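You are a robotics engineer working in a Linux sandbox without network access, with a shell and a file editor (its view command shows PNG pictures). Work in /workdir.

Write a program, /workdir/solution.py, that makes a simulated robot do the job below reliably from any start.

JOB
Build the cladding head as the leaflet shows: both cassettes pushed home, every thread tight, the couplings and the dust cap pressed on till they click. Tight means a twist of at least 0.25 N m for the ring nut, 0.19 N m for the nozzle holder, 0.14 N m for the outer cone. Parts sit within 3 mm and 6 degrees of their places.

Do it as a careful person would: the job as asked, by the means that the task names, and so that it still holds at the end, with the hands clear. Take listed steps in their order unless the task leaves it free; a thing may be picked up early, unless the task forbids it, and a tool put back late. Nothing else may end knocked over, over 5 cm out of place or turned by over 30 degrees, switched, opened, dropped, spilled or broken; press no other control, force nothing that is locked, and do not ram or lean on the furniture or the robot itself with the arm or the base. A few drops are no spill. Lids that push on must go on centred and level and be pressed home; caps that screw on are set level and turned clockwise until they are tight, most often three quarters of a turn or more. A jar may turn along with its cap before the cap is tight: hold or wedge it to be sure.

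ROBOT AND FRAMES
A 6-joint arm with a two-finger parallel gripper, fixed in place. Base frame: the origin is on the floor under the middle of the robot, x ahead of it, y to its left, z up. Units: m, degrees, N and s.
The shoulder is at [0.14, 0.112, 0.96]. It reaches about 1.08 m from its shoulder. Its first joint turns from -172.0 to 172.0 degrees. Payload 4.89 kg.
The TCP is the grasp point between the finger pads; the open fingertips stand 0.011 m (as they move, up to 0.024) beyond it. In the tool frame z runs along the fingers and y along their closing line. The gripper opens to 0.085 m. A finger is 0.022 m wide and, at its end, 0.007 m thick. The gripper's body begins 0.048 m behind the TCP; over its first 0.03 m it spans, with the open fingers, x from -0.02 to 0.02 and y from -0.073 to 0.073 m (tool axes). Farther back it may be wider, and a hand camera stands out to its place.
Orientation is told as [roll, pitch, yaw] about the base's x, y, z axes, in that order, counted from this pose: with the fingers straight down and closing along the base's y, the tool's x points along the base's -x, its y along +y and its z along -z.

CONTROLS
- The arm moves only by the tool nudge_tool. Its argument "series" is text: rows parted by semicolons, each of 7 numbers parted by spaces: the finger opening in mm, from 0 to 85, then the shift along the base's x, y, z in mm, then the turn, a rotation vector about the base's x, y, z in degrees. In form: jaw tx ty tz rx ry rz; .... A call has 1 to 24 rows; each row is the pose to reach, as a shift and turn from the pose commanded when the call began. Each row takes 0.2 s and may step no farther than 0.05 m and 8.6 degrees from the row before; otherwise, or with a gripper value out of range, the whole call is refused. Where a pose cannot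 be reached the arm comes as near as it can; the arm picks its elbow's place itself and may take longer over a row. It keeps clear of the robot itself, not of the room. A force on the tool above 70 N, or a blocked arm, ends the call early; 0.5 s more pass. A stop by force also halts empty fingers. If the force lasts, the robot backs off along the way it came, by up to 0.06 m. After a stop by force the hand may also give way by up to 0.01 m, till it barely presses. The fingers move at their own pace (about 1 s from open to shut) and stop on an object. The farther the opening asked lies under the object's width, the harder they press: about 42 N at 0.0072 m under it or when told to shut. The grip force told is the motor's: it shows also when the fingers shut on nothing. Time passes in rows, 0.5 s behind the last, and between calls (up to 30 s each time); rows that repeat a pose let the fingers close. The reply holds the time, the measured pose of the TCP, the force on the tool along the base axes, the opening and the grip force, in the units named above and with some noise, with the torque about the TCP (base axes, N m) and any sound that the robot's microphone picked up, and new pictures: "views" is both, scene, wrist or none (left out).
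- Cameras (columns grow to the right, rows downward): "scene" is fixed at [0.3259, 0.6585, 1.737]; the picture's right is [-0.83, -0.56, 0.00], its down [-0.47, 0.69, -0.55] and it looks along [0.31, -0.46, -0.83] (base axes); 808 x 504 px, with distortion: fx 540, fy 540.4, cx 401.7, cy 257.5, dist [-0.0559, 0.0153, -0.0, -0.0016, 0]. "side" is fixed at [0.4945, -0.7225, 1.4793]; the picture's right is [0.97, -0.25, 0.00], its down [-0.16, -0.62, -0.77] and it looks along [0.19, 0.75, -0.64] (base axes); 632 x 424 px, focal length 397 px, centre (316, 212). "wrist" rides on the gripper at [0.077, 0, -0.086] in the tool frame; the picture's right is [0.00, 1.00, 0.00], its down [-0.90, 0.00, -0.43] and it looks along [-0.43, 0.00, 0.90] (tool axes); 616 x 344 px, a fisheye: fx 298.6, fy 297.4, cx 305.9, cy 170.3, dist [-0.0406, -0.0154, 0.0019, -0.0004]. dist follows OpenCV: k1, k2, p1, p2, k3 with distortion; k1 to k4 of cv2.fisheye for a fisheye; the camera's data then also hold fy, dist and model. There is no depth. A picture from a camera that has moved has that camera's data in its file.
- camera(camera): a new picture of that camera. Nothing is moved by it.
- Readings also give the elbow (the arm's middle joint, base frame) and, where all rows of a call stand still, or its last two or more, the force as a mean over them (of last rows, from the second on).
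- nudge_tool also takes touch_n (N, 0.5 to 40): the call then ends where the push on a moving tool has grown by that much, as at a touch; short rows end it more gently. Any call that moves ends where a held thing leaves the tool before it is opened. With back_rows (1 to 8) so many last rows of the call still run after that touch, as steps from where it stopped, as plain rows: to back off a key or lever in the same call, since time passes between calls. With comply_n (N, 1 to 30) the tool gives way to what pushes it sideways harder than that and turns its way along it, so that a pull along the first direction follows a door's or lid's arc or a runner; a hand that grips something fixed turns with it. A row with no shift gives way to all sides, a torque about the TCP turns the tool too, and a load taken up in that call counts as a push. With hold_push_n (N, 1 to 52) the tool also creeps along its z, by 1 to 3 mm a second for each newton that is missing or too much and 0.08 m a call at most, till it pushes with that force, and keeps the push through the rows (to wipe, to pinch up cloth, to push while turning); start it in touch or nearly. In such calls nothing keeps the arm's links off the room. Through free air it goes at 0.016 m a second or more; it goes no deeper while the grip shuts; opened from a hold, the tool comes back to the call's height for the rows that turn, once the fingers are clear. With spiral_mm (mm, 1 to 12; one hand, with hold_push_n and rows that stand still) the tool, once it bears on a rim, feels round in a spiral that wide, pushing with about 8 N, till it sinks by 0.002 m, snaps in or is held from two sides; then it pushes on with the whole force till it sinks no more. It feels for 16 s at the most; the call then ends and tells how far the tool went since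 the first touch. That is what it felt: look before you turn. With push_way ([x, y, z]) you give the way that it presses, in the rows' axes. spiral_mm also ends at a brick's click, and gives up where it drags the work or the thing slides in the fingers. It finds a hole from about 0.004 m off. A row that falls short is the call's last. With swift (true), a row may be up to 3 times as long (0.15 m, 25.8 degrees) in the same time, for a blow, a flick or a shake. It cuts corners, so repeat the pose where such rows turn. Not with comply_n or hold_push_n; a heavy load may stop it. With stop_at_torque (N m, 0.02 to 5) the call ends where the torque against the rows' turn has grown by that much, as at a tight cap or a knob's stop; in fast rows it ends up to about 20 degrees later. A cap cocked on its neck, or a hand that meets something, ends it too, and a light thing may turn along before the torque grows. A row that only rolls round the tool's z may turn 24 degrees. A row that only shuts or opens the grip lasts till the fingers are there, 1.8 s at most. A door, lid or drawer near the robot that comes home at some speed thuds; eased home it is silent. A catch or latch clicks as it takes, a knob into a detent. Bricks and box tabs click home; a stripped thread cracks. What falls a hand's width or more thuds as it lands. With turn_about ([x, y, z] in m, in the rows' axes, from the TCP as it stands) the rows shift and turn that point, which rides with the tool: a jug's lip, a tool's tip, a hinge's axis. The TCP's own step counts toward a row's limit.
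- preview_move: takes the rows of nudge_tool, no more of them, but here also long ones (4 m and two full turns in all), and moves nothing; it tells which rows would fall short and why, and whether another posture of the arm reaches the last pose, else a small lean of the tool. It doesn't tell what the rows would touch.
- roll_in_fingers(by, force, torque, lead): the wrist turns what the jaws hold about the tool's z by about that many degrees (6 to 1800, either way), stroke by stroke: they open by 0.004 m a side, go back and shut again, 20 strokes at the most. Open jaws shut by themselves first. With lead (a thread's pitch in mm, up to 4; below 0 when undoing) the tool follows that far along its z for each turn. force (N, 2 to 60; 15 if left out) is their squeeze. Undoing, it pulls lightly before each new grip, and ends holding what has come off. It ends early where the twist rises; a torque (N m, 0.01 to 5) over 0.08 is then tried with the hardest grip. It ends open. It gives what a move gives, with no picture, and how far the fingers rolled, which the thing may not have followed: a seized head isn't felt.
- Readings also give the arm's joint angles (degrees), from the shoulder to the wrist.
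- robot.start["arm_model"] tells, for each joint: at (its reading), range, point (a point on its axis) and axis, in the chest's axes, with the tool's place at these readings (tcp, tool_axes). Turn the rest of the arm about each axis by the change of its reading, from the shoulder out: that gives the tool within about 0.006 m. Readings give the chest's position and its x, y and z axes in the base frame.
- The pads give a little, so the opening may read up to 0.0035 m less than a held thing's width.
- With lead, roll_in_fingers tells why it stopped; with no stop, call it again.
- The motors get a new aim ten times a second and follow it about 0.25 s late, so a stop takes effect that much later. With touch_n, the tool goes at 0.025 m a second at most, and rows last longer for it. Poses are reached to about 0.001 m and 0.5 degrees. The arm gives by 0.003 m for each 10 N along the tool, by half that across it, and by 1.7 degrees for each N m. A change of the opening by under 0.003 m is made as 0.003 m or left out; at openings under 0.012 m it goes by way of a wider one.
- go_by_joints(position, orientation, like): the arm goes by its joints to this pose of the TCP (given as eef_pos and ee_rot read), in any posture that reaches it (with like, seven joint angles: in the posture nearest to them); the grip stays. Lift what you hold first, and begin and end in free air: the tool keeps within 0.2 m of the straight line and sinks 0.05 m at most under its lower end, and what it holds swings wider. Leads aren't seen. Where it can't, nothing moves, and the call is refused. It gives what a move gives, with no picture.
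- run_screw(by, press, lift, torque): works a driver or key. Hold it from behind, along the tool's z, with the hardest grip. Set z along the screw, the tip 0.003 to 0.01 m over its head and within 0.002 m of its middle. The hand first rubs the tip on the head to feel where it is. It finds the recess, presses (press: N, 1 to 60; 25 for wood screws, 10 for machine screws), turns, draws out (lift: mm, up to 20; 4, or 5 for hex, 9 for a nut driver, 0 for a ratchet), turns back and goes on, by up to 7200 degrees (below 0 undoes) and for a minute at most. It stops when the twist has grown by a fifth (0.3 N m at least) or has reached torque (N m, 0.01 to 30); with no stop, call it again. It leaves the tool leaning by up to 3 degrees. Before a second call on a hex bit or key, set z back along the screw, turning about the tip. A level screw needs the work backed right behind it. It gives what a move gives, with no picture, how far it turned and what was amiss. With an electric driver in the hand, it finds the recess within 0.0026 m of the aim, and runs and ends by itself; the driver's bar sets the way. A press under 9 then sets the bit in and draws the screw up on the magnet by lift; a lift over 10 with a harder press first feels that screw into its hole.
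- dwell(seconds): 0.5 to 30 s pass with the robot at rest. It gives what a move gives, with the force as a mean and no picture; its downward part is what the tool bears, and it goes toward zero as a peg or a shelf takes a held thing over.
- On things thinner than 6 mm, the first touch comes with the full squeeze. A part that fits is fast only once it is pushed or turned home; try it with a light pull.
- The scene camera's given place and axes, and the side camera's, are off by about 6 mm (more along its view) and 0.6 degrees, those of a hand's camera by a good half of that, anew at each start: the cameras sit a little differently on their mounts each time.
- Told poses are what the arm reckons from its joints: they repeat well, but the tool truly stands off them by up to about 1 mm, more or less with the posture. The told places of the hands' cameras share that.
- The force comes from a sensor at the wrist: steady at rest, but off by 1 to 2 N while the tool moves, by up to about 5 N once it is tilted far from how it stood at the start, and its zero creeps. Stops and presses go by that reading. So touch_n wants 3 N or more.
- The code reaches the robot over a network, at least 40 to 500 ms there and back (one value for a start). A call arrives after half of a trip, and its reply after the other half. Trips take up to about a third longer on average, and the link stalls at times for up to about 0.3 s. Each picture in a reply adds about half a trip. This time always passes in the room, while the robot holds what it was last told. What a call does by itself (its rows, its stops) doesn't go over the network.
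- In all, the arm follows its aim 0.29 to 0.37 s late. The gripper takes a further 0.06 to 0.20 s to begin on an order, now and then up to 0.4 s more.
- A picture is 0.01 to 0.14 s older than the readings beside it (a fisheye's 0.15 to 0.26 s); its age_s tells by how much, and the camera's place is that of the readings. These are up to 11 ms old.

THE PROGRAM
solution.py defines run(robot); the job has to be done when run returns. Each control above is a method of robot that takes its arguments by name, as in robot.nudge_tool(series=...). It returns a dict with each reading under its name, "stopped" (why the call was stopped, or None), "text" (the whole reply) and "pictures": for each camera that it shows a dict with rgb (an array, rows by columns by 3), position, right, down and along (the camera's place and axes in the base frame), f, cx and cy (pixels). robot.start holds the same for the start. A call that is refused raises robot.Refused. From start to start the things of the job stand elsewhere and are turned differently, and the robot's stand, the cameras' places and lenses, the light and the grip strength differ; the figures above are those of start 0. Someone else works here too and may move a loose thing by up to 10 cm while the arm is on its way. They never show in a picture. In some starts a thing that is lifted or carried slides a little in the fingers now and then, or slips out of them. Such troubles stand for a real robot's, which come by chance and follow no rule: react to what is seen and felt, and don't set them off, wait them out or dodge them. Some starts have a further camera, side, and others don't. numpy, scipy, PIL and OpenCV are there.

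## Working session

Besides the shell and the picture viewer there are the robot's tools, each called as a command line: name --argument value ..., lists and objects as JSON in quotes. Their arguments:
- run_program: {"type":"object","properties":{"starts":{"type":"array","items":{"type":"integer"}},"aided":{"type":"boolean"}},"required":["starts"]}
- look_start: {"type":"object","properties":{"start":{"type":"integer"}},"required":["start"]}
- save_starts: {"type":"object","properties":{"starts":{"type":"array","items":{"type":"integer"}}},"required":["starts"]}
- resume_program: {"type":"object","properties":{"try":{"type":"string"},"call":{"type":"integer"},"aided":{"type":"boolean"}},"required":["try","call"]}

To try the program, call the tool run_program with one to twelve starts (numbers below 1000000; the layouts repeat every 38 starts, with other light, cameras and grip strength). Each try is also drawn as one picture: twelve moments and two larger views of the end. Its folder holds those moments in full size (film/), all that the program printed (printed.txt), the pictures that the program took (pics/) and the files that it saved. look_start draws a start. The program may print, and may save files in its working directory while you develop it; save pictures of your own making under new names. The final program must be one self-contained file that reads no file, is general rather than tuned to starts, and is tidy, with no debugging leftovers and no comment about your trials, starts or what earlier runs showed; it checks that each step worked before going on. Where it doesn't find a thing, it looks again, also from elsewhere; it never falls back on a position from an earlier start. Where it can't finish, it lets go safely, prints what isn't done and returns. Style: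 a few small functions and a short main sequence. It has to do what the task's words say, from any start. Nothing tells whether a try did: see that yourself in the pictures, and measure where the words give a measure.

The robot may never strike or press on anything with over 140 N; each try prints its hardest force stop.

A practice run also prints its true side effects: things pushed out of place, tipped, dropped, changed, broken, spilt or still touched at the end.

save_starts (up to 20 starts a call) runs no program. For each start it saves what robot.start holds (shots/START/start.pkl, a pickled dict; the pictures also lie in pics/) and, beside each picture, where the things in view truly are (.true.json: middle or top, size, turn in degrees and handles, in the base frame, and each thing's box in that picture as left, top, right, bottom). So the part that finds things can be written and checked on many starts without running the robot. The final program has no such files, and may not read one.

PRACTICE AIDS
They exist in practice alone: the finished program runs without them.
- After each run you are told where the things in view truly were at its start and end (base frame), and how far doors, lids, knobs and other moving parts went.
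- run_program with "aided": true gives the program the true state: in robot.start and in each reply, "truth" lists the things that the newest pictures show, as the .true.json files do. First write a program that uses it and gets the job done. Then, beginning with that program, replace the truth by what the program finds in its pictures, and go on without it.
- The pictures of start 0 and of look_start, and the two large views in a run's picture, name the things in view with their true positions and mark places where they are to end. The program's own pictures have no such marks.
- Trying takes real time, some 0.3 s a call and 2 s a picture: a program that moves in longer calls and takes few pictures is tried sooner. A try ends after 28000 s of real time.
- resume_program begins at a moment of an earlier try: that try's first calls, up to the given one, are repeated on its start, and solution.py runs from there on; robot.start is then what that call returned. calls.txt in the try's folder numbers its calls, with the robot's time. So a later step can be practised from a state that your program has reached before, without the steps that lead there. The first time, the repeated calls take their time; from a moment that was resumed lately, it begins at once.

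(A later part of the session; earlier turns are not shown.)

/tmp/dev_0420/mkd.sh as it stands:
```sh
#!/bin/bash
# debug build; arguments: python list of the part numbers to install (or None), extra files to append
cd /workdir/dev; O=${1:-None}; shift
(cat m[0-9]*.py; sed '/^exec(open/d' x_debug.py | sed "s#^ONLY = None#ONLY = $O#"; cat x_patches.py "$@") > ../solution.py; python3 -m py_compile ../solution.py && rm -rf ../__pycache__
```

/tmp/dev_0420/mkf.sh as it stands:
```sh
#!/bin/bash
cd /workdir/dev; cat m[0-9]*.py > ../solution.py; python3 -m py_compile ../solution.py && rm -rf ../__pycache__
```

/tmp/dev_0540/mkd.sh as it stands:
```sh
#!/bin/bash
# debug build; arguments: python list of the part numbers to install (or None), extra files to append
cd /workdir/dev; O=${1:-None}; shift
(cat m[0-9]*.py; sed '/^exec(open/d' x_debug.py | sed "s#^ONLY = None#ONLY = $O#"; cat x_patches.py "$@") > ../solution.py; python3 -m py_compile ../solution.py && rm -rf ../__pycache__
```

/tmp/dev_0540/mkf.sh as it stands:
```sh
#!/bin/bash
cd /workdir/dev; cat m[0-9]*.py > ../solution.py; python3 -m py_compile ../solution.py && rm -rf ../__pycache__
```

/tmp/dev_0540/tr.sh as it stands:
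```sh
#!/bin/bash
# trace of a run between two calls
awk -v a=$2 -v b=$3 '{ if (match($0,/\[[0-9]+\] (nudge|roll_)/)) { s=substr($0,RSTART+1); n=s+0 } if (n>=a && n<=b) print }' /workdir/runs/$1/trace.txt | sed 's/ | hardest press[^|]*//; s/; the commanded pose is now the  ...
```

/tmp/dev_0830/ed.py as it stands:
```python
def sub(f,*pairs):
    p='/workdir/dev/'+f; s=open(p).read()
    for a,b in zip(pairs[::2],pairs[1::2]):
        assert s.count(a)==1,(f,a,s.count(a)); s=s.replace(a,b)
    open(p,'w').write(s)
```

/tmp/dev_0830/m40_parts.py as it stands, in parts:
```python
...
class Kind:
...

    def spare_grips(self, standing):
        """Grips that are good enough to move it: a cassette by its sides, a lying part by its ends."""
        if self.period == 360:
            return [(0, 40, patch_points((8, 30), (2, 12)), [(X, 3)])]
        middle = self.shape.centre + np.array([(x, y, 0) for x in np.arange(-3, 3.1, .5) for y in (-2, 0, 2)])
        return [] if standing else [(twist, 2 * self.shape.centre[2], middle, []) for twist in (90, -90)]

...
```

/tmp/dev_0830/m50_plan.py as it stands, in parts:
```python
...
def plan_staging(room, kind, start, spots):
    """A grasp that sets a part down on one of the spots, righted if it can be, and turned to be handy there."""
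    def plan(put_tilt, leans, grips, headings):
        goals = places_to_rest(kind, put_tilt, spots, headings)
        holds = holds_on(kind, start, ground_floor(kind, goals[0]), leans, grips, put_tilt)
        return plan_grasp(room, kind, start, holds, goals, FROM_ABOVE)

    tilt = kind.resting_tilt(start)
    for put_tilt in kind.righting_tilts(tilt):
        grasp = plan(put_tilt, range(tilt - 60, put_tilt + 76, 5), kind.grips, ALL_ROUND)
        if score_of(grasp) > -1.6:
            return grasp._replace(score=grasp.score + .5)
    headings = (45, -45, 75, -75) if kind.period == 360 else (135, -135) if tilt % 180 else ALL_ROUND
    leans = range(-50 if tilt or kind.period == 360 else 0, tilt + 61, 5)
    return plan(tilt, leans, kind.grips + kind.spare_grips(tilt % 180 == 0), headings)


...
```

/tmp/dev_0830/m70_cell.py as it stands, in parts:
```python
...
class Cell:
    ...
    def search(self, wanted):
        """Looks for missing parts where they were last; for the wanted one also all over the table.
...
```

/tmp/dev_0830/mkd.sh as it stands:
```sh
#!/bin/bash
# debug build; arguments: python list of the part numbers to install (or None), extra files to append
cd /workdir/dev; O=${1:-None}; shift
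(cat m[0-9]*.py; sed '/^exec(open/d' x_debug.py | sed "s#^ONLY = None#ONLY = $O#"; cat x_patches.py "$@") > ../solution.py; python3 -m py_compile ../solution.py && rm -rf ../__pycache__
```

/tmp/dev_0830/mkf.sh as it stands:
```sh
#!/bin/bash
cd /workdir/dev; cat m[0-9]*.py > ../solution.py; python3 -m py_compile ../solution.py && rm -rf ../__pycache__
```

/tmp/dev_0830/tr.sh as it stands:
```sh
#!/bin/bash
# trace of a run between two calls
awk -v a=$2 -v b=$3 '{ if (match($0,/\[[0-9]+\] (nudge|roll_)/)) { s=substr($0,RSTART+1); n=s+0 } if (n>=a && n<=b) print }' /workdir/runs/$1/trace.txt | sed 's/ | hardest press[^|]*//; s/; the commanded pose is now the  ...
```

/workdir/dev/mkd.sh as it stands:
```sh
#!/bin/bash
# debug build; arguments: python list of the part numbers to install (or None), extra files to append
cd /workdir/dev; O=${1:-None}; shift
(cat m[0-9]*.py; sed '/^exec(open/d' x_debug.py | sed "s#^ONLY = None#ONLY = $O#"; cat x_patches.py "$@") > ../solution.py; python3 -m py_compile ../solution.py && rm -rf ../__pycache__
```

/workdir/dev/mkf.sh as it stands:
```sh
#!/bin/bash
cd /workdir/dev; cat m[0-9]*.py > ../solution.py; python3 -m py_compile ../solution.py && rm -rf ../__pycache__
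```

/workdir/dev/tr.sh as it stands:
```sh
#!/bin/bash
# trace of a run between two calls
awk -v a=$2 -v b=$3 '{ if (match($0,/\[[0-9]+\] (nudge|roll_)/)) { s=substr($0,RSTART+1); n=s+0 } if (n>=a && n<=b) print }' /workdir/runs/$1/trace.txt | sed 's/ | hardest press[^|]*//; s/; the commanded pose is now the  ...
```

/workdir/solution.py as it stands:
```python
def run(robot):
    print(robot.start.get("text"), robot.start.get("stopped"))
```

```bash
cd /workdir; dev/tr.sh 036_start66 294 316 230; python3 - <<'E'
import cv2,numpy as np
ims=[]
for n in (419,425,426,428):
    im=cv2.imread(f'runs/035_start66/pics/{n:03d}_wrist.png')
    cv2.putText(im,str(n),(5,20),0,.7,(0,255,255),2); ims.append(im)
cv2.imwrite('v/a.png',np.vstack([np.hstack(ims[i:i+2]) for i in (0,2)]))
E
```

```text
[294]  p [824.5 200.4 924.2] gap 41.3/41.0 g 0 F [ 0.2  0.9 -0.4] 
[295]  p [824.7 200.5 964.3] gap 41.3/41.0 g 0 F [-0.3  1.  -1.8] 
seated nozzle holder 1 views -0.19 score 1.05
== 12 inner cone call 295 t 1124
PLAN 2.2s inner cone SET_ASIDE (660 -185 747.0 t106 h-152) -1.13 0.20 5u 5u w 36 open 50 from (822 51 747.0 t106 h-93)
[296]  p [823.7  51.2 815.9] gap 49.9/50.5 g 0 F [-0.7  1.4  0. ] 
confirm inner cone [ 0.17  0.2  -0.  ] [ 0.   -0.    0.51] match 0.59 like 0.81
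[297]  p [824.2  51.3 785.6] gap 49.9/50.5 g 0 F [0.3 1.1 0. ] 
[298] touch_n=6 p [823.8  51.4 766. ] gap 49.9/50.5 g 0 F [0.4 1.3 0. ] 
[299]  p [826.5  51.5 776. ] gap 24.0/0.00 g 38 F [ 1.1  2.6 17.5] 
[300]  p [827.3  51.2 780.4] gap 50.9/50.5 g 0 F [ 0.5  1.7 -0.5] 
[301]  p [824.4  51.2 816. ] gap 50.9/50.5 g 0 F [ 0.3  1.4 -1.6] 
LOST inner cone grip
TROUBLE Trouble('the inner cone was missed')
[302]  p [802.1  98.4 925.1] gap 85.1/85.0 g 0 F [ 0.6  0.8 -1.6] 
[303]  p [770.2  48.9 924.4] gap 85.1/85.0 g 0 F [ 0.8  1.3 -0.2] 
[304]  p [808.3   0.9 925.4] gap 85.1/85.0 g 0 F [ 0.   1.5 -0.4] 
STOCK of 3 views rack (825 -130 750.0 t0 h0)
SEARCHED inner cone (816 53 747.0 t106 h-105)
PLAN 1.8s inner cone SET_ASIDE (660 -185 758.7 t12 h163) -0.82 -0.32 45d 49u w 16 open 30 from (816 53 747.0 t106 h-105)
[305]  p [813.1  44.1 816.4] gap 30.1/30.0 g 0 F [ 1.4  1.8 -1.4] 
confirm inner cone [-0.17  0.32 -0.  ] [-0.    0.   -1.55] match 0.48 like 0.66
[306]  p [814.   45.8 786.7] gap 30.1/30.0 g 0 F [ 0.7  1.8 -1.9] 
[307] touch_n=6 p [813.5  44.8 766.6] gap 30.1/30.0 g 0 F [ 0.8  1.5 -1.1] 
[308]  p [813.4  44.7 766.7] gap 16.0/0.00 g 41 F [ 0.7  1.5 -1.1] 
[309]  p [813.5  44.8 774.4] gap 16.0/0.00 g 40 F [ 0.4  1.7 -2.5] 
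[310]  p [813.4  44.7 816.6] gap 16.0/0.00 g 40 F [ 1.7  1.8 -2.8] 
[311]  p [ 679.2 -190.7  816.1] gap 16.0/0.00 g 41 F [-1.3  2.6  0.9] 
[312]  p [ 679.2 -190.7  816.1] gap 16.0/0.00 g 41 F [-1.4  2.6  1. ] 
in hand [ 0.4   0.12  0.67 -0.01  0.31 -0.01] match 0.41 
[313]  p [ 679.3 -190.8  784.3] gap 16.0/0.00 g 41 F [-2.   3.1  0.8] 
![314] touch_n=3.5 p [ 679.4 -190.5  765.6] gap 16.0/0.00 g 41 F [-2.4  3.1  1.8] stopped in row 15: touch
[315]  p [ 679.4 -190.5  765.6] gap 23.7/23.0 g 0 F [-2.1  3.1  1.3] 
[316]  p [ 679.2 -190.3  815.7] gap 23.7/23.0 g 0 F [-1.7  2.3  0.3] 
confirm inner cone [-0.44  0.63 -0.  ] [-0. -0.  0.] match 0.75 like 0.71
PLAN 1.6s inner cone seat 0.50 0.50 0d 0d w 16 open 30 from (659 -184 758.2 t0 h163)
```

View /workdir/v/a.png

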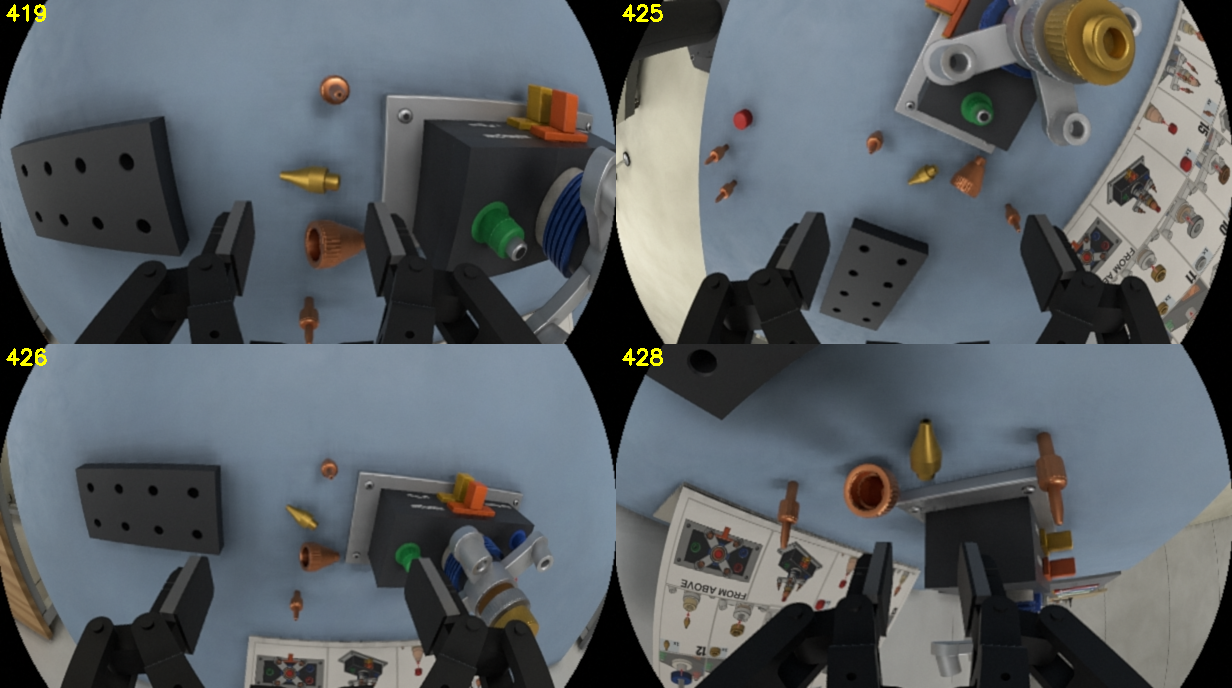

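```bash
cd /workdir; python3 - <<'E'
import glob,re,collections
W={'inner cone':36,'outer cone':37,'powder jet':48,'coupling':41,'dust cap':14,'nozzle holder':28,'cooling jacket':22,'ring nut':14}
res=collections.defaultdict(list)
for f in sorted(glob.glob('runs/*/trace.txt')):
    L=open(f).read().splitlines()
    for i,l in enumerate(L):
        m=re.search(r'PLAN \S+ (.*?) SET_ASIDE .* w (\d+) open',l)
        if not m: continue
        name='coupling' if 'coupling' in m[1] else m[1]
        if name in W and abs(int(m[2])-W[name])<=1:
            seg=[]
            for k in L[i+1:i+30]:
                if 'PLAN' in k: break
                seg.append(k)
            tr=[k for k in seg if 'TROUBLE' in k]
            cl=[re.search(r'gap (\S+) g (\d+) F \[([^\]]*)\]',k).groups() for k in seg if re.search(r'gap \S+/0.00',k)][:1]
            res[name].append((f.split('/')[1],cl,tr[0][-45:] if tr else 'ok'))
for k,v in res.items():
    print(k)
    for x in v: print('  ',x)
E
```

```text
coupling
   ('023_start30', [('41.1/0.00', '31', '-0.7 -0.3  2. ')], 'ok')
   ('023_start30', [('41.1/0.00', '32', ' 0.2  0.3 -0.4')], 'ok')
   ('023_start33', [('40.8/0.00', '43', '-0.5  0.3 -0.8')], 'ok')
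   ('025_start30', [('41.1/0.00', '31', '-0.1  0.1  2.2')], 'ok')
   ('025_start30', [('40.8/0.00', '32', ' 0.4  0.5 -1. ')], 'ok')
   ('028_start13', [('41.3/0.00', '42', ' 0.7 -0.2  1.4')], 'ok')
   ('028_start17', [('40.9/0.00', '41', '-0.3 -2.4  1.4')], 'ok')
   ('029_start17', [('41.3/0.00', '39', '-0.3 -2.2  1.6')], 'ok')
   ('029_start21', [('41.3/0.00', '32', '-0.4 -0.5  0.1')], 'ok')
   ('029_start25', [('0.0/0.00', '19', ' 0.   0.4 -0.2')], "UBLE Trouble('the green coupling was missed')")
   ('031_start11', [], "Changed('the blue coupling lies differently')")
   ('031_start11', [('40.7/0.00', '36', '1.5 0.9 2.8')], 'ok')
   ('031_start21', [('41.3/0.00', '32', ' 0.4 -1.   0.3')], 'ok')
   ('031_start26', [('41.2/0.00', '32', ' 0.  -0.9  0.6')], 'ok')
   ('031_start31', [('40.7/0.00', '38', '-1.7 -2.6  2.4')], 'ok')
   ('031_start35', [('40.7/0.00', '28', '-0.2  0.8  1.1')], 'ok')
   ('031_start35', [('41.1/0.00', '29', '-0.4  0.4  2.5')], 'ok')
   ('032_start33', [('41.1/0.00', '41', '-0.1  0.2 -0.7')], 'ok')
   ('033_start43', [('40.8/0.00', '31', ' 0.2  0.4 -0.4')], 'ok')
   ('036_start68', [('40.9/0.00', '38', ' 0.2 -0.1  0.5')], 'ok')
   ('036_start68', [('40.9/0.00', '37', '-0.1 -0.4  0.5')], 'ok')
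   ('036_start71', [('41.3/0.00', '40', '-0.5  1.1  0.9')], 'ok')
inner cone
   ('023_start6', [('25.4/0.00', '32', '-3.3  0.2 15.9')], " TROUBLE Trouble('the inner cone was missed')")
   ('023_start6', [('36.3/0.00', '33', ' 0.  -0.2  0.4')], 'ok')
   ('036_start66', [('24.0/0.00', '38', ' 1.1  2.6 17.5')], " TROUBLE Trouble('the inner cone was missed')")
powder jet
   ('030_start32', [('47.6/0.00', '37', ' 0.3 -1.1  0.4')], "TROUBLE Trouble('the powder jet slipped out')")
```

```bash
cd /workdir; cat dev/sim.py | head -70; python3 - <<'E'
exec(open('/workdir/dev/ed.py').read())
sub('m40_parts.py','''    def spare_grips(self, standing):
        """Grips that are good enough to move it: a cassette by its sides, a lying part by its ends."""''','''    def spare_grips(self, tilt):
        """Grips that are good enough to move it: a cassette by its sides, a part that lies level by its ends."""''',
'''        return [] if standing else [(twist, 2 * self.shape.centre[2], middle, []) for twist in (90, -90)]''','''        return [(twist, 2 * self.shape.centre[2], middle, []) for twist in (90, -90)] if tilt == 90 else []''')
sub('m50_plan.py','kind.spare_grips(tilt % 180 == 0)','kind.spare_grips(tilt)')
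E
grep -n "spare_grips" dev/*.py
```

```text
exec(open('/workdir/dev/off.py').read())
cv2.setNumThreads(1)
def offline_cell(body,leaf,rp,P):
    r=R_(); r.start=pickle.load(open('/workdir/shots/0/start.pkl','rb')); c=Cell(r,leaflet_steps()); c.body,c.leaflet,c.rack.pose=body,leaf,rp
    for p,T in zip(c.parts,P): p.pose=c.supported(p.kind,T)
    c.spots=carry(body,[(x,y,0) for x in range(-230,330,25) for y in range(-560,560,25)])[:,:2]
    return c
def lean(T): return '%.0f%s'%(angle_between(T[:3,2],-Z),'u' if T[2,0]>0 else 'd')
def simulate(c):
    out=[]
    for part in c.parts:
        moves=[]
        for _ in range(8):
            sort_jets(c)
            try: _,p,g,seat=next_move(c,part); seat=seat is put_on
            except Trouble as e: out.append('FAIL '+str(e)); break
            if g.score<-.5 or not seat: out.append(('' if seat else 'STAGE ')+p.kind.name.split()[0 if p.kind not in (JET,CARRIER,NUT) else 1][:6]+' %.1f'%g.score+(' %s/%s'%(lean(g.start@g.hold.tool),lean(g.goal@g.hold.tool)) if g.score<0 or not seat else ''))
            if seat: part.pose=g.goal; break
            p.pose=p.kind.settled(g.goal); p.moves+=1
        part.fitted=part.on_body=True; part.pose=c.home(part)
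    return out
def from_truth(n):
    body=pickle.load(open('/workdir/dev/bodies.pkl','rb'))[n]; body=body[0] if isinstance(body,tuple) else body
    yaw=heading_of(body[:3,0])
    if abs(yaw)<10: body=shift(round(body[0,3]/25)*25,round(body[1,3]/25)*25,740)
    else: body=shift(body[0,3],body[1,3],740)@turn(np.sign(yaw)*45*Z)
    tr=truth(n); P=[]; extra=iter([(-200,-200),(-200,300),(-220,50),(-220,-100),(-220,150),(-220,-300)])
    for p in leaflet_steps():
        k=p.kind; t=next((t for t in tr if t['name']==k.name),None)
        if t is None: P.append(k.grounded(body@shift(*next(extra)))); continue
        tr.remove(t); R=turn((t['yaw']+(180 if t['tilt']>45 else 90 if k.period==360 else 0))*Z)@turn(t['tilt']*Y)
        P.append(pose(1000*np.array(t['centre'])-k.middle(R))@R)
        if k.lift(P[-1])<1.5: P[-1]=k.grounded(P[-1])
    return body,body@shift(175),body@shift(0,-330),P
if sys.argv[0].endswith('sim.py'):
    for n in map(int,sys.argv[1:]):
        t=time.time(); out=simulate(offline_cell(*(pickle.load(open(f'/tmp/found{n}.pkl','rb')) if os.path.exists(f'/tmp/found{n}.pkl') else from_truth(n)))); print(n,'%.0fs'%(time.time()-t),' | '.join(out),flush=True)
dev/m40_parts.py:81:    def spare_grips(self, tilt):
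dev/m50_plan.py:264:    return plan(tilt, leans, kind.grips + kind.spare_grips(tilt), headings)
```

```bash
cd /workdir; ls /tmp/found*.pkl | wc -l; head -12 dev/off.py | cut -c1-160; (OMP_NUM_THREADS=1 timeout 560 python3 dev/sim.py $(seq 0 2 37) > /tmp/s0.txt 2>&1 &) ; OMP_NUM_THREADS=1 timeout 560 python3 dev/sim.py $(seq 1 2 37) > /tmp/s1.txt 2>&1; sleep 15; cat /tmp/s0.txt /tmp/s1.txt | sort -n | grep -i "inner\|outer\|FAIL\|Error" | cut -c1-330; cat /tmp/s0.txt /tmp/s1.txt | wc -l
```

```text
9
import pickle,sys,time,json,glob,os
for m in sorted(glob.glob('/workdir/dev/m[0-9]*.py')): exec(compile(open(m).read(),m,'exec'))
exec(open('/workdir/dev/truth.py').read())
_s=open('/workdir/dev/tools.py').read(); exec(_s[_s.index('np.set_printoptions'):_s.index('def fit_dims')])
class R_: pass
def logviews(path,mount=NOMINAL_MOUNT):
    out=[]
    for e in pickle.load(open(path,'rb')):
        r=R_(); r.start=e['r']; a=Arm(r); v=View(e['pic'],a.pose,a.gap,mount); v.tag=e['tag']; v.e=e; out.append(v)
    return out
def bgr(v): return np.clip(v.rgb,0,255).astype(np.uint8)[...,::-1].copy()
def d6(T): return np.r_[T[:3,3],turn_of(T)]
1 10s STAGE outer 1.0 0u/0d | STAGE outer 1.1 0u/0u | STAGE outer -0.6 50d/60u
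4 14s STAGE lens 0.3 20d/20d | coolin -0.6 35u/35u | STAGE outer -0.8 50d/60u
6 29s STAGE lens 0.2 20d/20d | STAGE red -1.5 20d/10d | STAGE outer -0.7 50d/60u
14 9s STAGE blue 1.1 0u/0d | insula -0.8 40u/40u | STAGE outer -0.6 50d/60u
15 11s STAGE inner -0.1 35d/59u | STAGE outer -0.8 50d/60u
22 10s blue -0.7 25u/65d | STAGE nut 0.8 15u/15u | STAGE outer -0.8 50d/60u
23 23s lens -0.9 5d/5d | STAGE red 1.1 0u/0d | STAGE coolin 1.1 10d/10d | STAGE outer -0.8 50d/60u
28 13s STAGE lens 0.7 5d/5d | STAGE red 1.1 0d/0d | STAGE inner 0.8 1d/1d | STAGE inner -0.1 45d/49u
30 10s STAGE coolin 1.2 0u/0u | STAGE blue -0.3 25d/25d | STAGE green 0.4 15u/15u | STAGE outer 0.4 45d/53u | jet -0.6 20d/56u
37 23s STAGE red 1.0 10d/10d | STAGE blue 1.1 0d/0d | gas -1.4 45d/45d | STAGE outer 1.1 0d/0u | STAGE outer -0.6 50d/60u
38
```

```bash
cd /workdir; dev/mkd.sh None
```

```text
(no output)
```

run_program --starts '[104,82,75,39,48,49]'

```text
start 104: the program ran to its end; ended at 1659 s after 467 calls; force stops 0; side effects: none; picture: runs/040_start104/film.png
truly, at the start (base frame, m): lens cassette middle [0.9, 0.349, 0.747], turned 131.0 degrees; window cassette middle [0.653, 0.292, 0.747], turned -113.0 degrees; insulator ring middle [0.798, 0.677, 0.745], turned 7.0 degrees; cooling jacket middle [0.661, 0.455, 0.751], turned 20.0 degrees; spacer ring middle [0.744, 0.385, 0.745], turned 35.0 degrees; jet carrier middle [0.944, 0.55, 0.755], turned 11.0 degrees; gas diffuser middle [0.778, 0.563, 0.745], turned 112.0 degrees; inner cone middle [0.822, 0.051, 0.747], turned -57.0 degrees; powder jet middle [0.603, -0.02, 0.764], turned -17.0 degrees; powder jet middle [0.769, 0.065, 0.764], turned 73.0 degrees; powder jet middle [0.93, 0.047,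 0.764], turned 56.0 degrees; powder jet middle [0.622, -0.064, 0.764], turned 11.0 degrees; blue coupling middle [0.612, -0.197, 0.748], turned 69.0 degrees; red coupling middle [0.855, -0.285, 0.748], turned -175.0 degrees; green coupling middle [0.925, -0.026, 0.748], turned 29.0 degrees; ring nut middle [0.715, 0.54, 0.747], turned -95.0 degrees
truly, at the end (base frame, m): lens cassette middle [0.802, 0.2, 0.765], turned -90.0 degrees; window cassette middle [0.801, 0.2, 0.789], turned -90.0 degrees; insulator ring middle [0.825, 0.2, 0.811], turned 52.0 degrees; cooling jacket middle [0.825, 0.2, 0.827], turned -39.0 degrees; spacer ring middle [0.825, 0.2, 0.843], turned 21.0 degrees; jet carrier middle [0.825, 0.2, 0.863], turned 0.0 degrees; gas diffuser middle [0.826, 0.2, 0.877], turned -158.0 degrees; inner cone middle [0.825, 0.2, 0.936], turned -20.0 degrees; powder jet middle [0.79, 0.166, 0.883], turned 42.0 degrees; powder jet middle [0.86, 0.166, 0.883], turned 28.0 degrees; powder jet middle [0.791, 0.235, 0.883], turned 27.0 degrees; powder jet middle [0.86, 0.235, 0.883], turned 79.0 degrees; blue coupling middle [0.805, 0.262, 0.813], turned 89.0 degrees; red coupling middle [0.845, 0.262, 0.813], turned 70.0 degrees; green coupling middle [0.825, 0.138, 0.813], turned -64.0 degrees; ring nut middle [0.825, 0.2, 0.889], turned -147.0 degrees
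  trouble at 418: the powder jet doesn't go on
The cladding head is built.
calls 467 clock 1659 real 920 cpu 116

start 82: the program ran to its end; ended at 1569 s after 465 calls; force stops 0; side effects: none; picture: runs/040_start82/film.png
truly, at the start (base frame, m): lens cassette middle [0.818, 0.44, 0.747], turned 58.0 degrees; window cassette middle [0.603, 0.396, 0.747], turned -51.0 degrees; insulator ring middle [0.625, 0.231, 0.745], turned 23.0 degrees; cooling jacket middle [0.891, 0.255, 0.751], turned -120.0 degrees; spacer ring middle [0.559, 0.712, 0.745], turned -6.0 degrees; jet carrier middle [0.695, 0.62, 0.755], turned -3.0 degrees; gas diffuser middle [0.875, 0.351, 0.745], turned -106.0 degrees; inner cone middle [0.675, -0.004, 0.758], turned 13.0 degrees; powder jet middle [0.539, -0.115, 0.764], turned -11.0 degrees; powder jet middle [0.921, 0.116, 0.764], turned 7.0 degrees; powder jet middle [0.998, -0.098, 0.764], turned -63.0 degrees; powder jet middle [0.578, 0.027, 0.764], turned -165.0 degrees; blue coupling middle [0.722, 0.148, 0.748], turned 88.0 degrees; red coupling middle [0.71, 0.239, 0.75], turned 143.0 degrees; green coupling middle [0.555, 0.156, 0.748], turned -71.0 degrees; ring nut middle [0.592, 0.576, 0.747], turned -108.0 degrees
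truly, at the end (base frame, m): lens cassette middle [0.751, 0.3, 0.765], turned -90.0 degrees; window cassette middle [0.752, 0.3, 0.789], turned -90.0 degrees; insulator ring middle [0.775, 0.3, 0.811], turned -110.0 degrees; cooling jacket middle [0.774, 0.3, 0.827], turned -89.0 degrees; spacer ring middle [0.774, 0.3, 0.843], turned -36.0 degrees; jet carrier middle [0.775, 0.3, 0.863], turned 0.0 degrees; gas diffuser middle [0.775, 0.3, 0.877], turned -61.0 degrees; inner cone middle [0.775, 0.301, 0.936], turned 44.0 degrees; powder jet middle [0.81, 0.335, 0.883], turned 65.0 degrees; powder jet middle [0.74, 0.265, 0.883], turned 35.0 degrees; powder jet middle [0.74, 0.335, 0.883], turned -95.0 degrees; powder jet middle [0.81, 0.266, 0.883], turned 166.0 degrees; blue coupling middle [0.755, 0.362, 0.813], turned 106.0 degrees; red coupling middle [0.795, 0.363, 0.813], turned 98.0 degrees; green coupling middle [0.775, 0.238, 0.813], turned -62.0 degrees; ring nut middle [0.775, 0.3, 0.889], turned -147.0 degrees
  trouble at 170: the insulator ring slipped out
  trouble at 304: the outer cone slipped out
  trouble at 345: the powder jet slipped out
  trouble at 407: the powder jet slipped out
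The cladding head is built.
calls 465 clock 1569 real 798 cpu 94

start 75: the program ran to its end; ended at 1538 s after 412 calls; force stops 0; side effects: none; picture: runs/040_start75/film.png
truly, at the start (base frame, m): lens cassette middle [0.727, 0.455, 0.747], turned 9.0 degrees; window cassette middle [0.841, 0.083, 0.747], turned -96.0 degrees; insulator ring middle [0.602, 0.538, 0.745], turned -173.0 degrees; cooling jacket middle [0.688, 0.61, 0.751], turned 106.0 degrees; spacer ring middle [0.718, 0.722, 0.745], turned -77.0 degrees; jet carrier middle [0.865, 0.458, 0.755], turned -180.0 degrees; gas diffuser middle [0.945, 0.563, 0.745], turned -25.0 degrees; inner cone middle [0.927, -0.003, 0.758], turned -47.0 degrees; powder jet middle [0.731, 0.217, 0.764], turned -42.0 degrees; powder jet middle [0.914, 0.242, 0.764], turned 10.0 degrees; powder jet middle [0.713, 0.107, 0.764], turned 131.0 degrees; powder jet middle [0.98, 0.054, 0.764], turned -142.0 degrees; blue coupling middle [0.929, 0.066, 0.748], turned -151.0 degrees; red coupling middle [0.97, -0.075, 0.748], turned -171.0 degrees; green coupling middle [0.977, -0.017, 0.748], turned 54.0 degrees; ring nut middle [0.639, 0.284, 0.747], turned -148.0 degrees
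truly, at the end (base frame, m): lens cassette middle [0.802, 0.25, 0.765], turned -90.0 degrees; window cassette middle [0.802, 0.25, 0.789], turned -90.0 degrees; insulator ring middle [0.825, 0.25, 0.811], turned 127.0 degrees; cooling jacket middle [0.825, 0.25, 0.827], turned 92.0 degrees; spacer ring middle [0.825, 0.25, 0.843], turned -107.0 degrees; jet carrier middle [0.825, 0.25, 0.863], turned 180.0 degrees; gas diffuser middle [0.825, 0.25, 0.877], turned -23.0 degrees; inner cone middle [0.825, 0.25, 0.936], turned -18.0 degrees; powder jet middle [0.791, 0.215, 0.883], turned -28.0 degrees; powder jet middle [0.86, 0.285, 0.883], turned -102.0 degrees; powder jet middle [0.86, 0.215, 0.883], turned 75.0 degrees; powder jet middle [0.79, 0.285, 0.883], turned 174.0 degrees; blue coupling middle [0.805, 0.312, 0.813], turned 119.0 degrees; red coupling middle [0.845, 0.312, 0.813], turned -178.0 degrees; green coupling middle [0.825, 0.188, 0.813], turned -73.0 degrees; ring nut middle [0.825, 0.25, 0.889], turned -169.0 degrees
  trouble at 19: the lens cassette did not come along
  trouble at 233: the gas diffuser slipped out
The cladding head is built.
calls 412 clock 1538 real 770 cpu 87

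start 39: the program ran to its end; ended at 1380 s after 382 calls; force stops 0; side effects: none; picture: runs/040_start39/film.png
truly, at the start (base frame, m): lens cassette middle [0.603, -0.181, 0.747], turned -7.0 degrees; window cassette middle [0.627, -0.59, 0.747], turned -69.0 degrees; insulator ring middle [0.673, -0.104, 0.745], turned 172.0 degrees; cooling jacket middle [0.748, -0.159, 0.751], turned -169.0 degrees; spacer ring middle [0.892, -0.258, 0.745], turned 12.0 degrees; jet carrier middle [0.956, -0.051, 0.755], turned -21.0 degrees; gas diffuser middle [0.721, -0.487, 0.745], turned -90.0 degrees; inner cone middle [0.555, -0.493, 0.758], turned -24.0 degrees; powder jet middle [0.566, -0.695, 0.764], turned 136.0 degrees; powder jet middle [0.468, -0.399, 0.764], turned 107.0 degrees; powder jet middle [0.502, -0.471, 0.764], turned 13.0 degrees; powder jet middle [0.445, -0.36, 0.764], turned 152.0 degrees; blue coupling middle [0.538, -0.756, 0.748], turned -41.0 degrees; red coupling middle [0.523, -0.605, 0.748], turned 167.0 degrees; green coupling middle [0.348, -0.509, 0.748], turned -99.0 degrees; ring nut middle [0.805, -0.33, 0.747], turned -32.0 degrees
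truly, at the end (base frame, m): lens cassette middle [0.637, -0.355, 0.765], turned -135.0 degrees; window cassette middle [0.637, -0.355, 0.789], turned -135.0 degrees; insulator ring middle [0.654, -0.371, 0.811], turned 127.0 degrees; cooling jacket middle [0.654, -0.371, 0.827], turned 162.0 degrees; spacer ring middle [0.654, -0.371, 0.843], turned -2.0 degrees; jet carrier middle [0.655, -0.371, 0.863], turned -45.0 degrees; gas diffuser middle [0.654, -0.371, 0.877], turned -61.0 degrees; inner cone middle [0.654, -0.372, 0.936], turned 4.0 degrees; powder jet middle [0.605, -0.371, 0.883], turned -166.0 degrees; powder jet middle [0.704, -0.371, 0.883], turned 167.0 degrees; powder jet middle [0.654, -0.42, 0.883], turned -15.0 degrees; powder jet middle [0.654, -0.322, 0.883], turned 124.0 degrees; blue coupling middle [0.684, -0.313, 0.813], turned 44.0 degrees; red coupling middle [0.712, -0.341, 0.813], turned 120.0 degrees; green coupling middle [0.611, -0.415, 0.813], turned -101.0 degrees; ring nut middle [0.654, -0.371, 0.889], turned -70.0 degrees
The cladding head is built.
calls 382 clock 1380 real 734 cpu 68

start 48: the program ran to its end; ended at 1312 s after 361 calls; force stops 0; side effects: none; picture: runs/040_start48/film.png
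truly, at the start (base frame, m): lens cassette middle [0.447, 0.281, 0.747], turned -15.0 degrees; window cassette middle [0.525, 0.143, 0.747], turned -153.0 degrees; insulator ring middle [0.555, 0.651, 0.745], turned 168.0 degrees; cooling jacket middle [0.592, 0.427, 0.751], turned -113.0 degrees; spacer ring middle [0.567, 0.542, 0.745], turned 55.0 degrees; jet carrier middle [0.693, 0.687, 0.755], turned 13.0 degrees; gas diffuser middle [0.723, 0.56, 0.745], turned 58.0 degrees; inner cone middle [0.75, 0.207, 0.758], turned 162.0 degrees; powder jet middle [0.865, 0.051, 0.764], turned 137.0 degrees; powder jet middle [0.541, -0.115, 0.764], turned -142.0 degrees; powder jet middle [0.645, 0.201, 0.764], turned 80.0 degrees; powder jet middle [0.653, 0.151, 0.764], turned 41.0 degrees; blue coupling middle [0.854, 0.1, 0.748], turned 3.0 degrees; red coupling middle [0.783, 0.143, 0.748], turned 74.0 degrees; green coupling middle [0.549, -0.024, 0.748], turned -151.0 degrees; ring nut middle [0.766, 0.397, 0.747], turned -13.0 degrees
truly, at the end (base frame, m): lens cassette middle [0.651, 0.35, 0.765], turned -90.0 degrees; window cassette middle [0.652, 0.35, 0.789], turned -90.0 degrees; insulator ring middle [0.675, 0.351, 0.811], turned -162.0 degrees; cooling jacket middle [0.675, 0.35, 0.827], turned 97.0 degrees; spacer ring middle [0.675, 0.35, 0.843], turned 40.0 degrees; jet carrier middle [0.675, 0.35, 0.863], turned 0.0 degrees; gas diffuser middle [0.675, 0.351, 0.877], turned 42.0 degrees; powder jet middle [0.641, 0.315, 0.883], turned -178.0 degrees; powder jet middle [0.64, 0.385, 0.883], turned -156.0 degrees; powder jet middle [0.71, 0.315, 0.883], turned 36.0 degrees; powder jet middle [0.709, 0.385, 0.883], turned 87.0 degrees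; blue coupling middle [0.655, 0.412, 0.813], turned 88.0 degrees; red coupling middle [0.695, 0.413, 0.813], turned 104.0 degrees; green coupling middle [0.675, 0.288, 0.813], turned -25.0 degrees; ring nut middle [0.675, 0.35, 0.889], turned 21.0 degrees; nozzle holder middle [0.675, 0.35, 0.912], turned 18.0 degrees
The cladding head is built.
calls 361 clock 1312 real 693 cpu 69

start 49: the program ran to its end; ended at 1792 s after 460 calls; force stops 0; side effects: none; picture: runs/040_start49/film.png
truly, at the start (base frame, m): lens cassette middle [0.851, 0.563, 0.747], turned 153.0 degrees; window cassette middle [0.53, 0.335, 0.747], turned 125.0 degrees; insulator ring middle [0.62, 0.558, 0.745], turned 66.0 degrees; cooling jacket middle [0.644, 0.337, 0.751], turned -117.0 degrees; spacer ring middle [0.763, 0.628, 0.745], turned 19.0 degrees; jet carrier middle [0.827, 0.385, 0.755], turned -174.0 degrees; gas diffuser middle [0.593, 0.725, 0.745], turned -45.0 degrees; inner cone middle [0.883, 0.097, 0.758], turned 83.0 degrees; powder jet middle [0.614, 0.092, 0.764], turned 167.0 degrees; powder jet middle [0.847, -0.145, 0.764], turned 61.0 degrees; powder jet middle [0.833, 0.043, 0.764], turned 148.0 degrees; powder jet middle [0.818, 0.238, 0.764], turned -118.0 degrees; blue coupling middle [0.669, 0.085, 0.748], turned 98.0 degrees; red coupling middle [0.529, 0.015, 0.748], turned -107.0 degrees; green coupling middle [0.597, 0.038, 0.748], turned 20.0 degrees; ring nut middle [0.692, 0.447, 0.747], turned -24.0 degrees
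truly, at the end (base frame, m): lens cassette middle [0.702, 0.25, 0.765], turned -90.0 degrees; window cassette middle [0.702, 0.25, 0.789], turned -90.0 degrees; insulator ring middle [0.725, 0.25, 0.811], turned 66.0 degrees; cooling jacket middle [0.725, 0.25, 0.827], turned 95.0 degrees; spacer ring middle [0.725, 0.25, 0.843], turned 5.0 degrees; jet carrier middle [0.725, 0.25, 0.863], turned 180.0 degrees; gas diffuser middle [0.725, 0.25, 0.877], turned -80.0 degrees; inner cone middle [0.725, 0.25, 0.936], turned 97.0 degrees; powder jet middle [0.759, 0.215, 0.883], turned 122.0 degrees; powder jet middle [0.69, 0.215, 0.883], turned 122.0 degrees; powder jet middle [0.76, 0.285, 0.883], turned -168.0 degrees; powder jet middle [0.69, 0.285, 0.883], turned 53.0 degrees; blue coupling middle [0.705, 0.312, 0.813], turned -146.0 degrees; red coupling middle [0.745, 0.312, 0.813], turned 101.0 degrees; green coupling middle [0.725, 0.188, 0.813], turned -38.0 degrees; ring nut middle [0.725, 0.25, 0.889], turned -58.0 degrees
  trouble at 146: the green coupling did not come along
  trouble at 223: the jet carrier did not come along
  trouble at 274: the jet carrier doesn't go on
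The cladding head is built.
calls 460 clock 1792 real 897 cpu 76
```

```bash
cd /workdir; python3 - <<'E'
import glob,re,numpy as np
big=[]
for f in sorted(glob.glob('runs/03[346]_*/trace.txt')+glob.glob('runs/040_*/trace.txt')):
    cur=''
    for l in open(f):
        if l.lstrip().startswith('=='): cur=l.strip()[3:28]
        m=re.search(r'\[(\d+)\] (nudge|roll_)(.*?) p \[.*F \[([^\]]*)\]',l)
        if m:
            F=np.array(m[4].split(),float)
            if np.linalg.norm(F)>20: big.append((round(float(np.linalg.norm(F))),f.split('/')[1],m[1],cur,m[3][:22],F.tolist()))
for b in sorted(big,reverse=True)[:14]: print(b)
print(len(big))
E
grep -n "in hand\|TROUBLE\|^ *== " runs/040_start104/trace.txt | tail -22 | cut -c1-150; echo;  grep -n "in hand\|TROUBLE\|^ *== " runs/040_start49/trace.txt | grep -A9 "== 8" | cut -c1-150
```

```text
(23, '040_start39', '140', '4 green coupling call 115', ' ', [-0.4, 1.8, 22.7])
(23, '040_start39', '113', '3 blue coupling call 88 t', ' ', [-1.6, 0.6, 22.8])
(23, '034_start50', '159', '4 green coupling call 134', ' ', [-1.7, -0.8, 22.7])
(23, '034_start46', '75', '2 red coupling call 50 t ', ' ', [-1.0, -0.8, 22.8])
(23, '033_start44', '110', '2 red coupling call 83 t ', ' ', [-2.1, -0.1, 23.3])
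(23, '033_start38', '130', '3 blue coupling call 104 ', ' ', [-1.7, 0.0, 22.8])
(22, '040_start104', '167', '4 green coupling call 138', ' ', [-3.1, 0.1, 21.6])
(22, '036_start73', '150', '4 green coupling call 124', ' ', [-1.7, 0.2, 21.7])
(22, '036_start68', '67', '1 window cassette call 42', ' ', [-22.1, -1.2, 3.5])
(22, '036_start68', '191', '4 green coupling call 143', ' ', [-2.2, -0.8, 21.8])
(22, '036_start66', '70', '1 window cassette call 56', ' ', [-21.1, -3.2, 2.7])
(22, '036_start66', '169', '4 green coupling call 142', ' ', [-2.2, -0.2, 21.6])
(22, '036_start56', '54', '0 lens cassette call 14 t', ' ', [-21.3, -2.1, 2.6])
(22, '034_start47', '139', '4 green coupling call 115', ' ', [-1.2, -1.3, 22.4])
46
404:  in hand [ 0.49  0.1  -0.85  0.12  1.63 -0.25] match 0.77 
421:  in hand [-0.39  0.05 -0.33 -0.    0.71  0.  ] match 0.75 
436:  in hand [-0.14  0.09 -0.08 -0.02  0.46  0.  ] match 0.76 
446:== 13 outer cone call 308 t 1137
457:  in hand [ 1.15  0.14 -1.14  0.04  1.71  0.07] match 0.76 
473:  in hand [ 0.89  0.13 -1.83  0.05 -0.76 -0.  ] match 0.73 
487:== 14 powder jet call 338 t 1309
498:  in hand [ 0.42 -0.03  0.69 -0.05 -0.73 -0.01] match 0.53 
519:== 15 powder jet call 358 t 1370
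529:  in hand [-0.07  0.25  0.46  0.18  0.24  0.03] match 0.62 
543:== 16 powder jet call 374 t 1412
553:  in hand [ 0.56  0.07  0.14 -0.04  1.83  0.01] match 0.53 
575:  in hand [ 0.44  0.09  0.29 -0.02  1.73  0.  ] match 0.53 
597:  in hand [ 0.44  0.04  0.17  0.19  2.   -0.04] match 0.55 
618:  in hand [ 0.42  0.04  0.09  0.13  1.75 -0.03] match 0.49 
620:  TROUBLE Trouble("the powder jet doesn't go on")
623:  in hand [ 1.01  0.16  0.64  0.37 -0.74 -0.06] match 0.67 CHANGED [ 0.49  0.15  1.46  0.    0.   -0.  ]
639:  in hand [-0.59  0.1  -0.11 -0.15  2.47  0.04] match 0.57 
647:== 17 powder jet call 436 t 1590
658:  in hand [-0.17  0.07  0.46  0.12 -0.03 -0.02] match 0.60 
666:== 18 dust cap call 448 t 1620
677:  in hand [-0.84  0.06  1.41 -0.   -0.92  0.  ] match 0.84 

321:== 8 jet carrier call 217 t 672
330:  TROUBLE Trouble('the jet carrier did not come along')
341:  TROUBLE Changed('the jet carrier lies differently')
351:  in hand [-3.18  0.2   5.17  0.08 -6.22 -0.27] match 0.82 CHANGED [-0.63  0.24  1.64  0.   -0.    0.  ]
377:  in hand [-1.93  0.    2.94  0.06  0.5  -0.81] match 0.82 
400:  in hand [-1.89 -0.    3.1   0.07  1.59 -0.78] match 0.85 
421:  in hand [-1.67 -0.05  2.83  0.23  1.1  -1.34] match 0.81 
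423:  TROUBLE Trouble("the jet carrier doesn't go on")
426:  in hand [-1.57 -0.04  2.74  0.06  1.14 -1.33] match 0.75 
442:  in hand [-0.48  0.31  0.3   0.02 -0.07  0.03] match 0.82 
```

```bash
cd /workdir; dev/tr.sh 040_start104 375 396 150 | grep -v "^$"
```

```text
[375]  p [934.3  47.4 832.7] gap 28.0/28.2 g 0 F [-0.4 -0.3  0.5] 
confirm powder jet [ 0.22 -0.18 -0.  ] [-0.  0.  0.] match 0.82 like 0.76
[376]  p [935.4  47.  802.7] gap 28.0/28.2 g 0 F [-1.1  0.2  0. ] 
[377] touch_n=6 p [934.4  47.8 782.2] gap 28.0/28.2 g 0 F [-1.3  0.7  0.1] 
[378]  p [934.5  47.7 782.4] gap 13.6/0.00 g 34 F [-1.2  0.4  0.2] 
[379]  p [935.2  46.6 790.5] gap 13.6/0.00 g 34 F [-0.2  0.6 -0.5] 
[380]  p [934.9  46.7 833. ] gap 13.6/0.00 g 34 F [-0.5  1.1 -0.9] 
[381]  p [805.5 219.6 946.8] gap 13.6/0.00 g 34 F [0.9 1.1 0.4] 
in hand [ 0.56  0.07  0.14 -0.04  1.83  0.01] match 0.53 
[382]  p [800.5 225.1 919. ] gap 13.6/0.00 g 34 F [0.3 0.3 0.6] 
left 19.5 [ 0.09  0.22 19.47  0.07  0.   -0.1 ]
![383] touch_n=4 p [797.2 228.3 902.8] gap 13.6/0.00 g 33 F [ 0.1 -0.2  1.3] stopped in row 10: touch
left 2.6 [-0.23  0.15  2.64  0.07  0.1  -0.1 ]
![384] touch_n=4 p [797.2 228.2 902.8] gap 13.6/0.00 g 34 F [ 0.  -0.2  1.6] stopped in row 3: touch
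left 2.7 [-0.16  0.08  2.66  0.07  0.1  -0.1 ]
![385] hold_push_n=9 spiral_mm=3.5 p [798.3 228.7 902.8] gap 13.6/0.00 g 34 F [-0.5  0.1  2.3] the tool went since the first touch: [0.0012, 0.0006, 0
left 2.8 [ 0.1   0.66  2.79 -0.68  0.3  -0.03]
![386] touch_n=4 p [798.2 228.7 902.8] gap 13.6/0.00 g 34 F [-0.2  0.5  1.2] stopped in row 3: touch
left 2.8 [ 0.03  0.59  2.77 -0.68  0.3  -0.03]
![387] hold_push_n=9 spiral_mm=3.5 p [797.3 227.7 902.8] gap 13.6/0.00 g 34 F [1.3 1.2 1.3] the tool went since the first touch: [-0.0011, -0.001, 0.0
left 2.8 [ 0.09 -0.13  2.79  0.32  0.31  1.26]
![388] touch_n=4 p [797.3 227.8 902.8] gap 13.6/0.00 g 34 F [1.  0.6 1.6] stopped in row 3: touch
left 2.8 [ 0.03 -0.06  2.77  0.32  0.31  1.26]
![389] hold_push_n=9 spiral_mm=3.5 p [798.2 228.9 902.8] gap 13.6/0.00 g 34 F [-0.2 -0.3  1.7] the tool went since the first touch: [0.001, 0.001, 0.0
left 2.7 [-0.1   0.97  2.73 -0.2   0.3   1.27]
![390] touch_n=4 p [798.2 228.9 902.8] gap 13.6/0.00 g 34 F [0.3 0.1 1.6] stopped in row 3: touch
![391] hold_push_n=9 spiral_mm=3.5 p [797.  227.8 902.8] gap 13.6/0.00 g 34 F [0.9 0.9 0.6] the tool went since the first touch: [-0.0012, -0.0007, 0.
left 2.7 [-0.06 -0.02  2.7   0.79  0.14  2.56]
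[392]  p [804.8 219.6 946.9] gap 13.6/0.00 g 34 F [-0.1 -0.2 -0.1] 
[393]  p [804.8 219.8 946.6] gap 13.6/0.00 g 34 F [-0.5  0.1  0.3] 
in hand [ 0.44  0.09  0.29 -0.02  1.73  0.  ] match 0.53 
[394]  p [800.7 224.5 918.6] gap 13.6/0.00 g 34 F [0.5 0.2 0. ] 
left 19.2 [ 0.82 -0.22 19.22 -0.18 -0.1  -0.35]
![395] touch_n=4 p [797.8 228.1 902.8] gap 13.6/0.00 g 34 F [0.  0.6 1.1] stopped in row 10: touch
left 2.8 [ 0.39  0.27  2.78 -0.18 -0.   -0.35]
![396] touch_n=4 p [797.7 228.1 902.8] gap 13.6/0.00 g 34 F [0.2 0.6 1.1] stopped in row 3: touch
left 2.8 [ 0.32  0.2   2.76 -0.18 -0.   -0.35]
```

```bash
cd /workdir; dev/mkf.sh; awk 'length>120' solution.py | wc -l; md5sum solution.py; cp solution.py /tmp/final_0950.py; tail -12 solution.py
```

```text
0
f00ea8479e837ab3cefa10ec48703ed2  solution.py
        cell.go(cell.body @ tool_at((-200, 0, 330), 0), jaw=85, rest=2)


def run(robot):
    cell = Cell(robot, leaflet_steps())
    try:
        build(cell)
        print("The cladding head is built.")
    except (Trouble, robot.Refused) as trouble:
        print(f"Stopped: {trouble}. Not done: {', '.join(part.kind.name for part in cell.parts if not part.fitted)}.")
    with suppress(Trouble, robot.Refused):
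        withdraw(cell)
```

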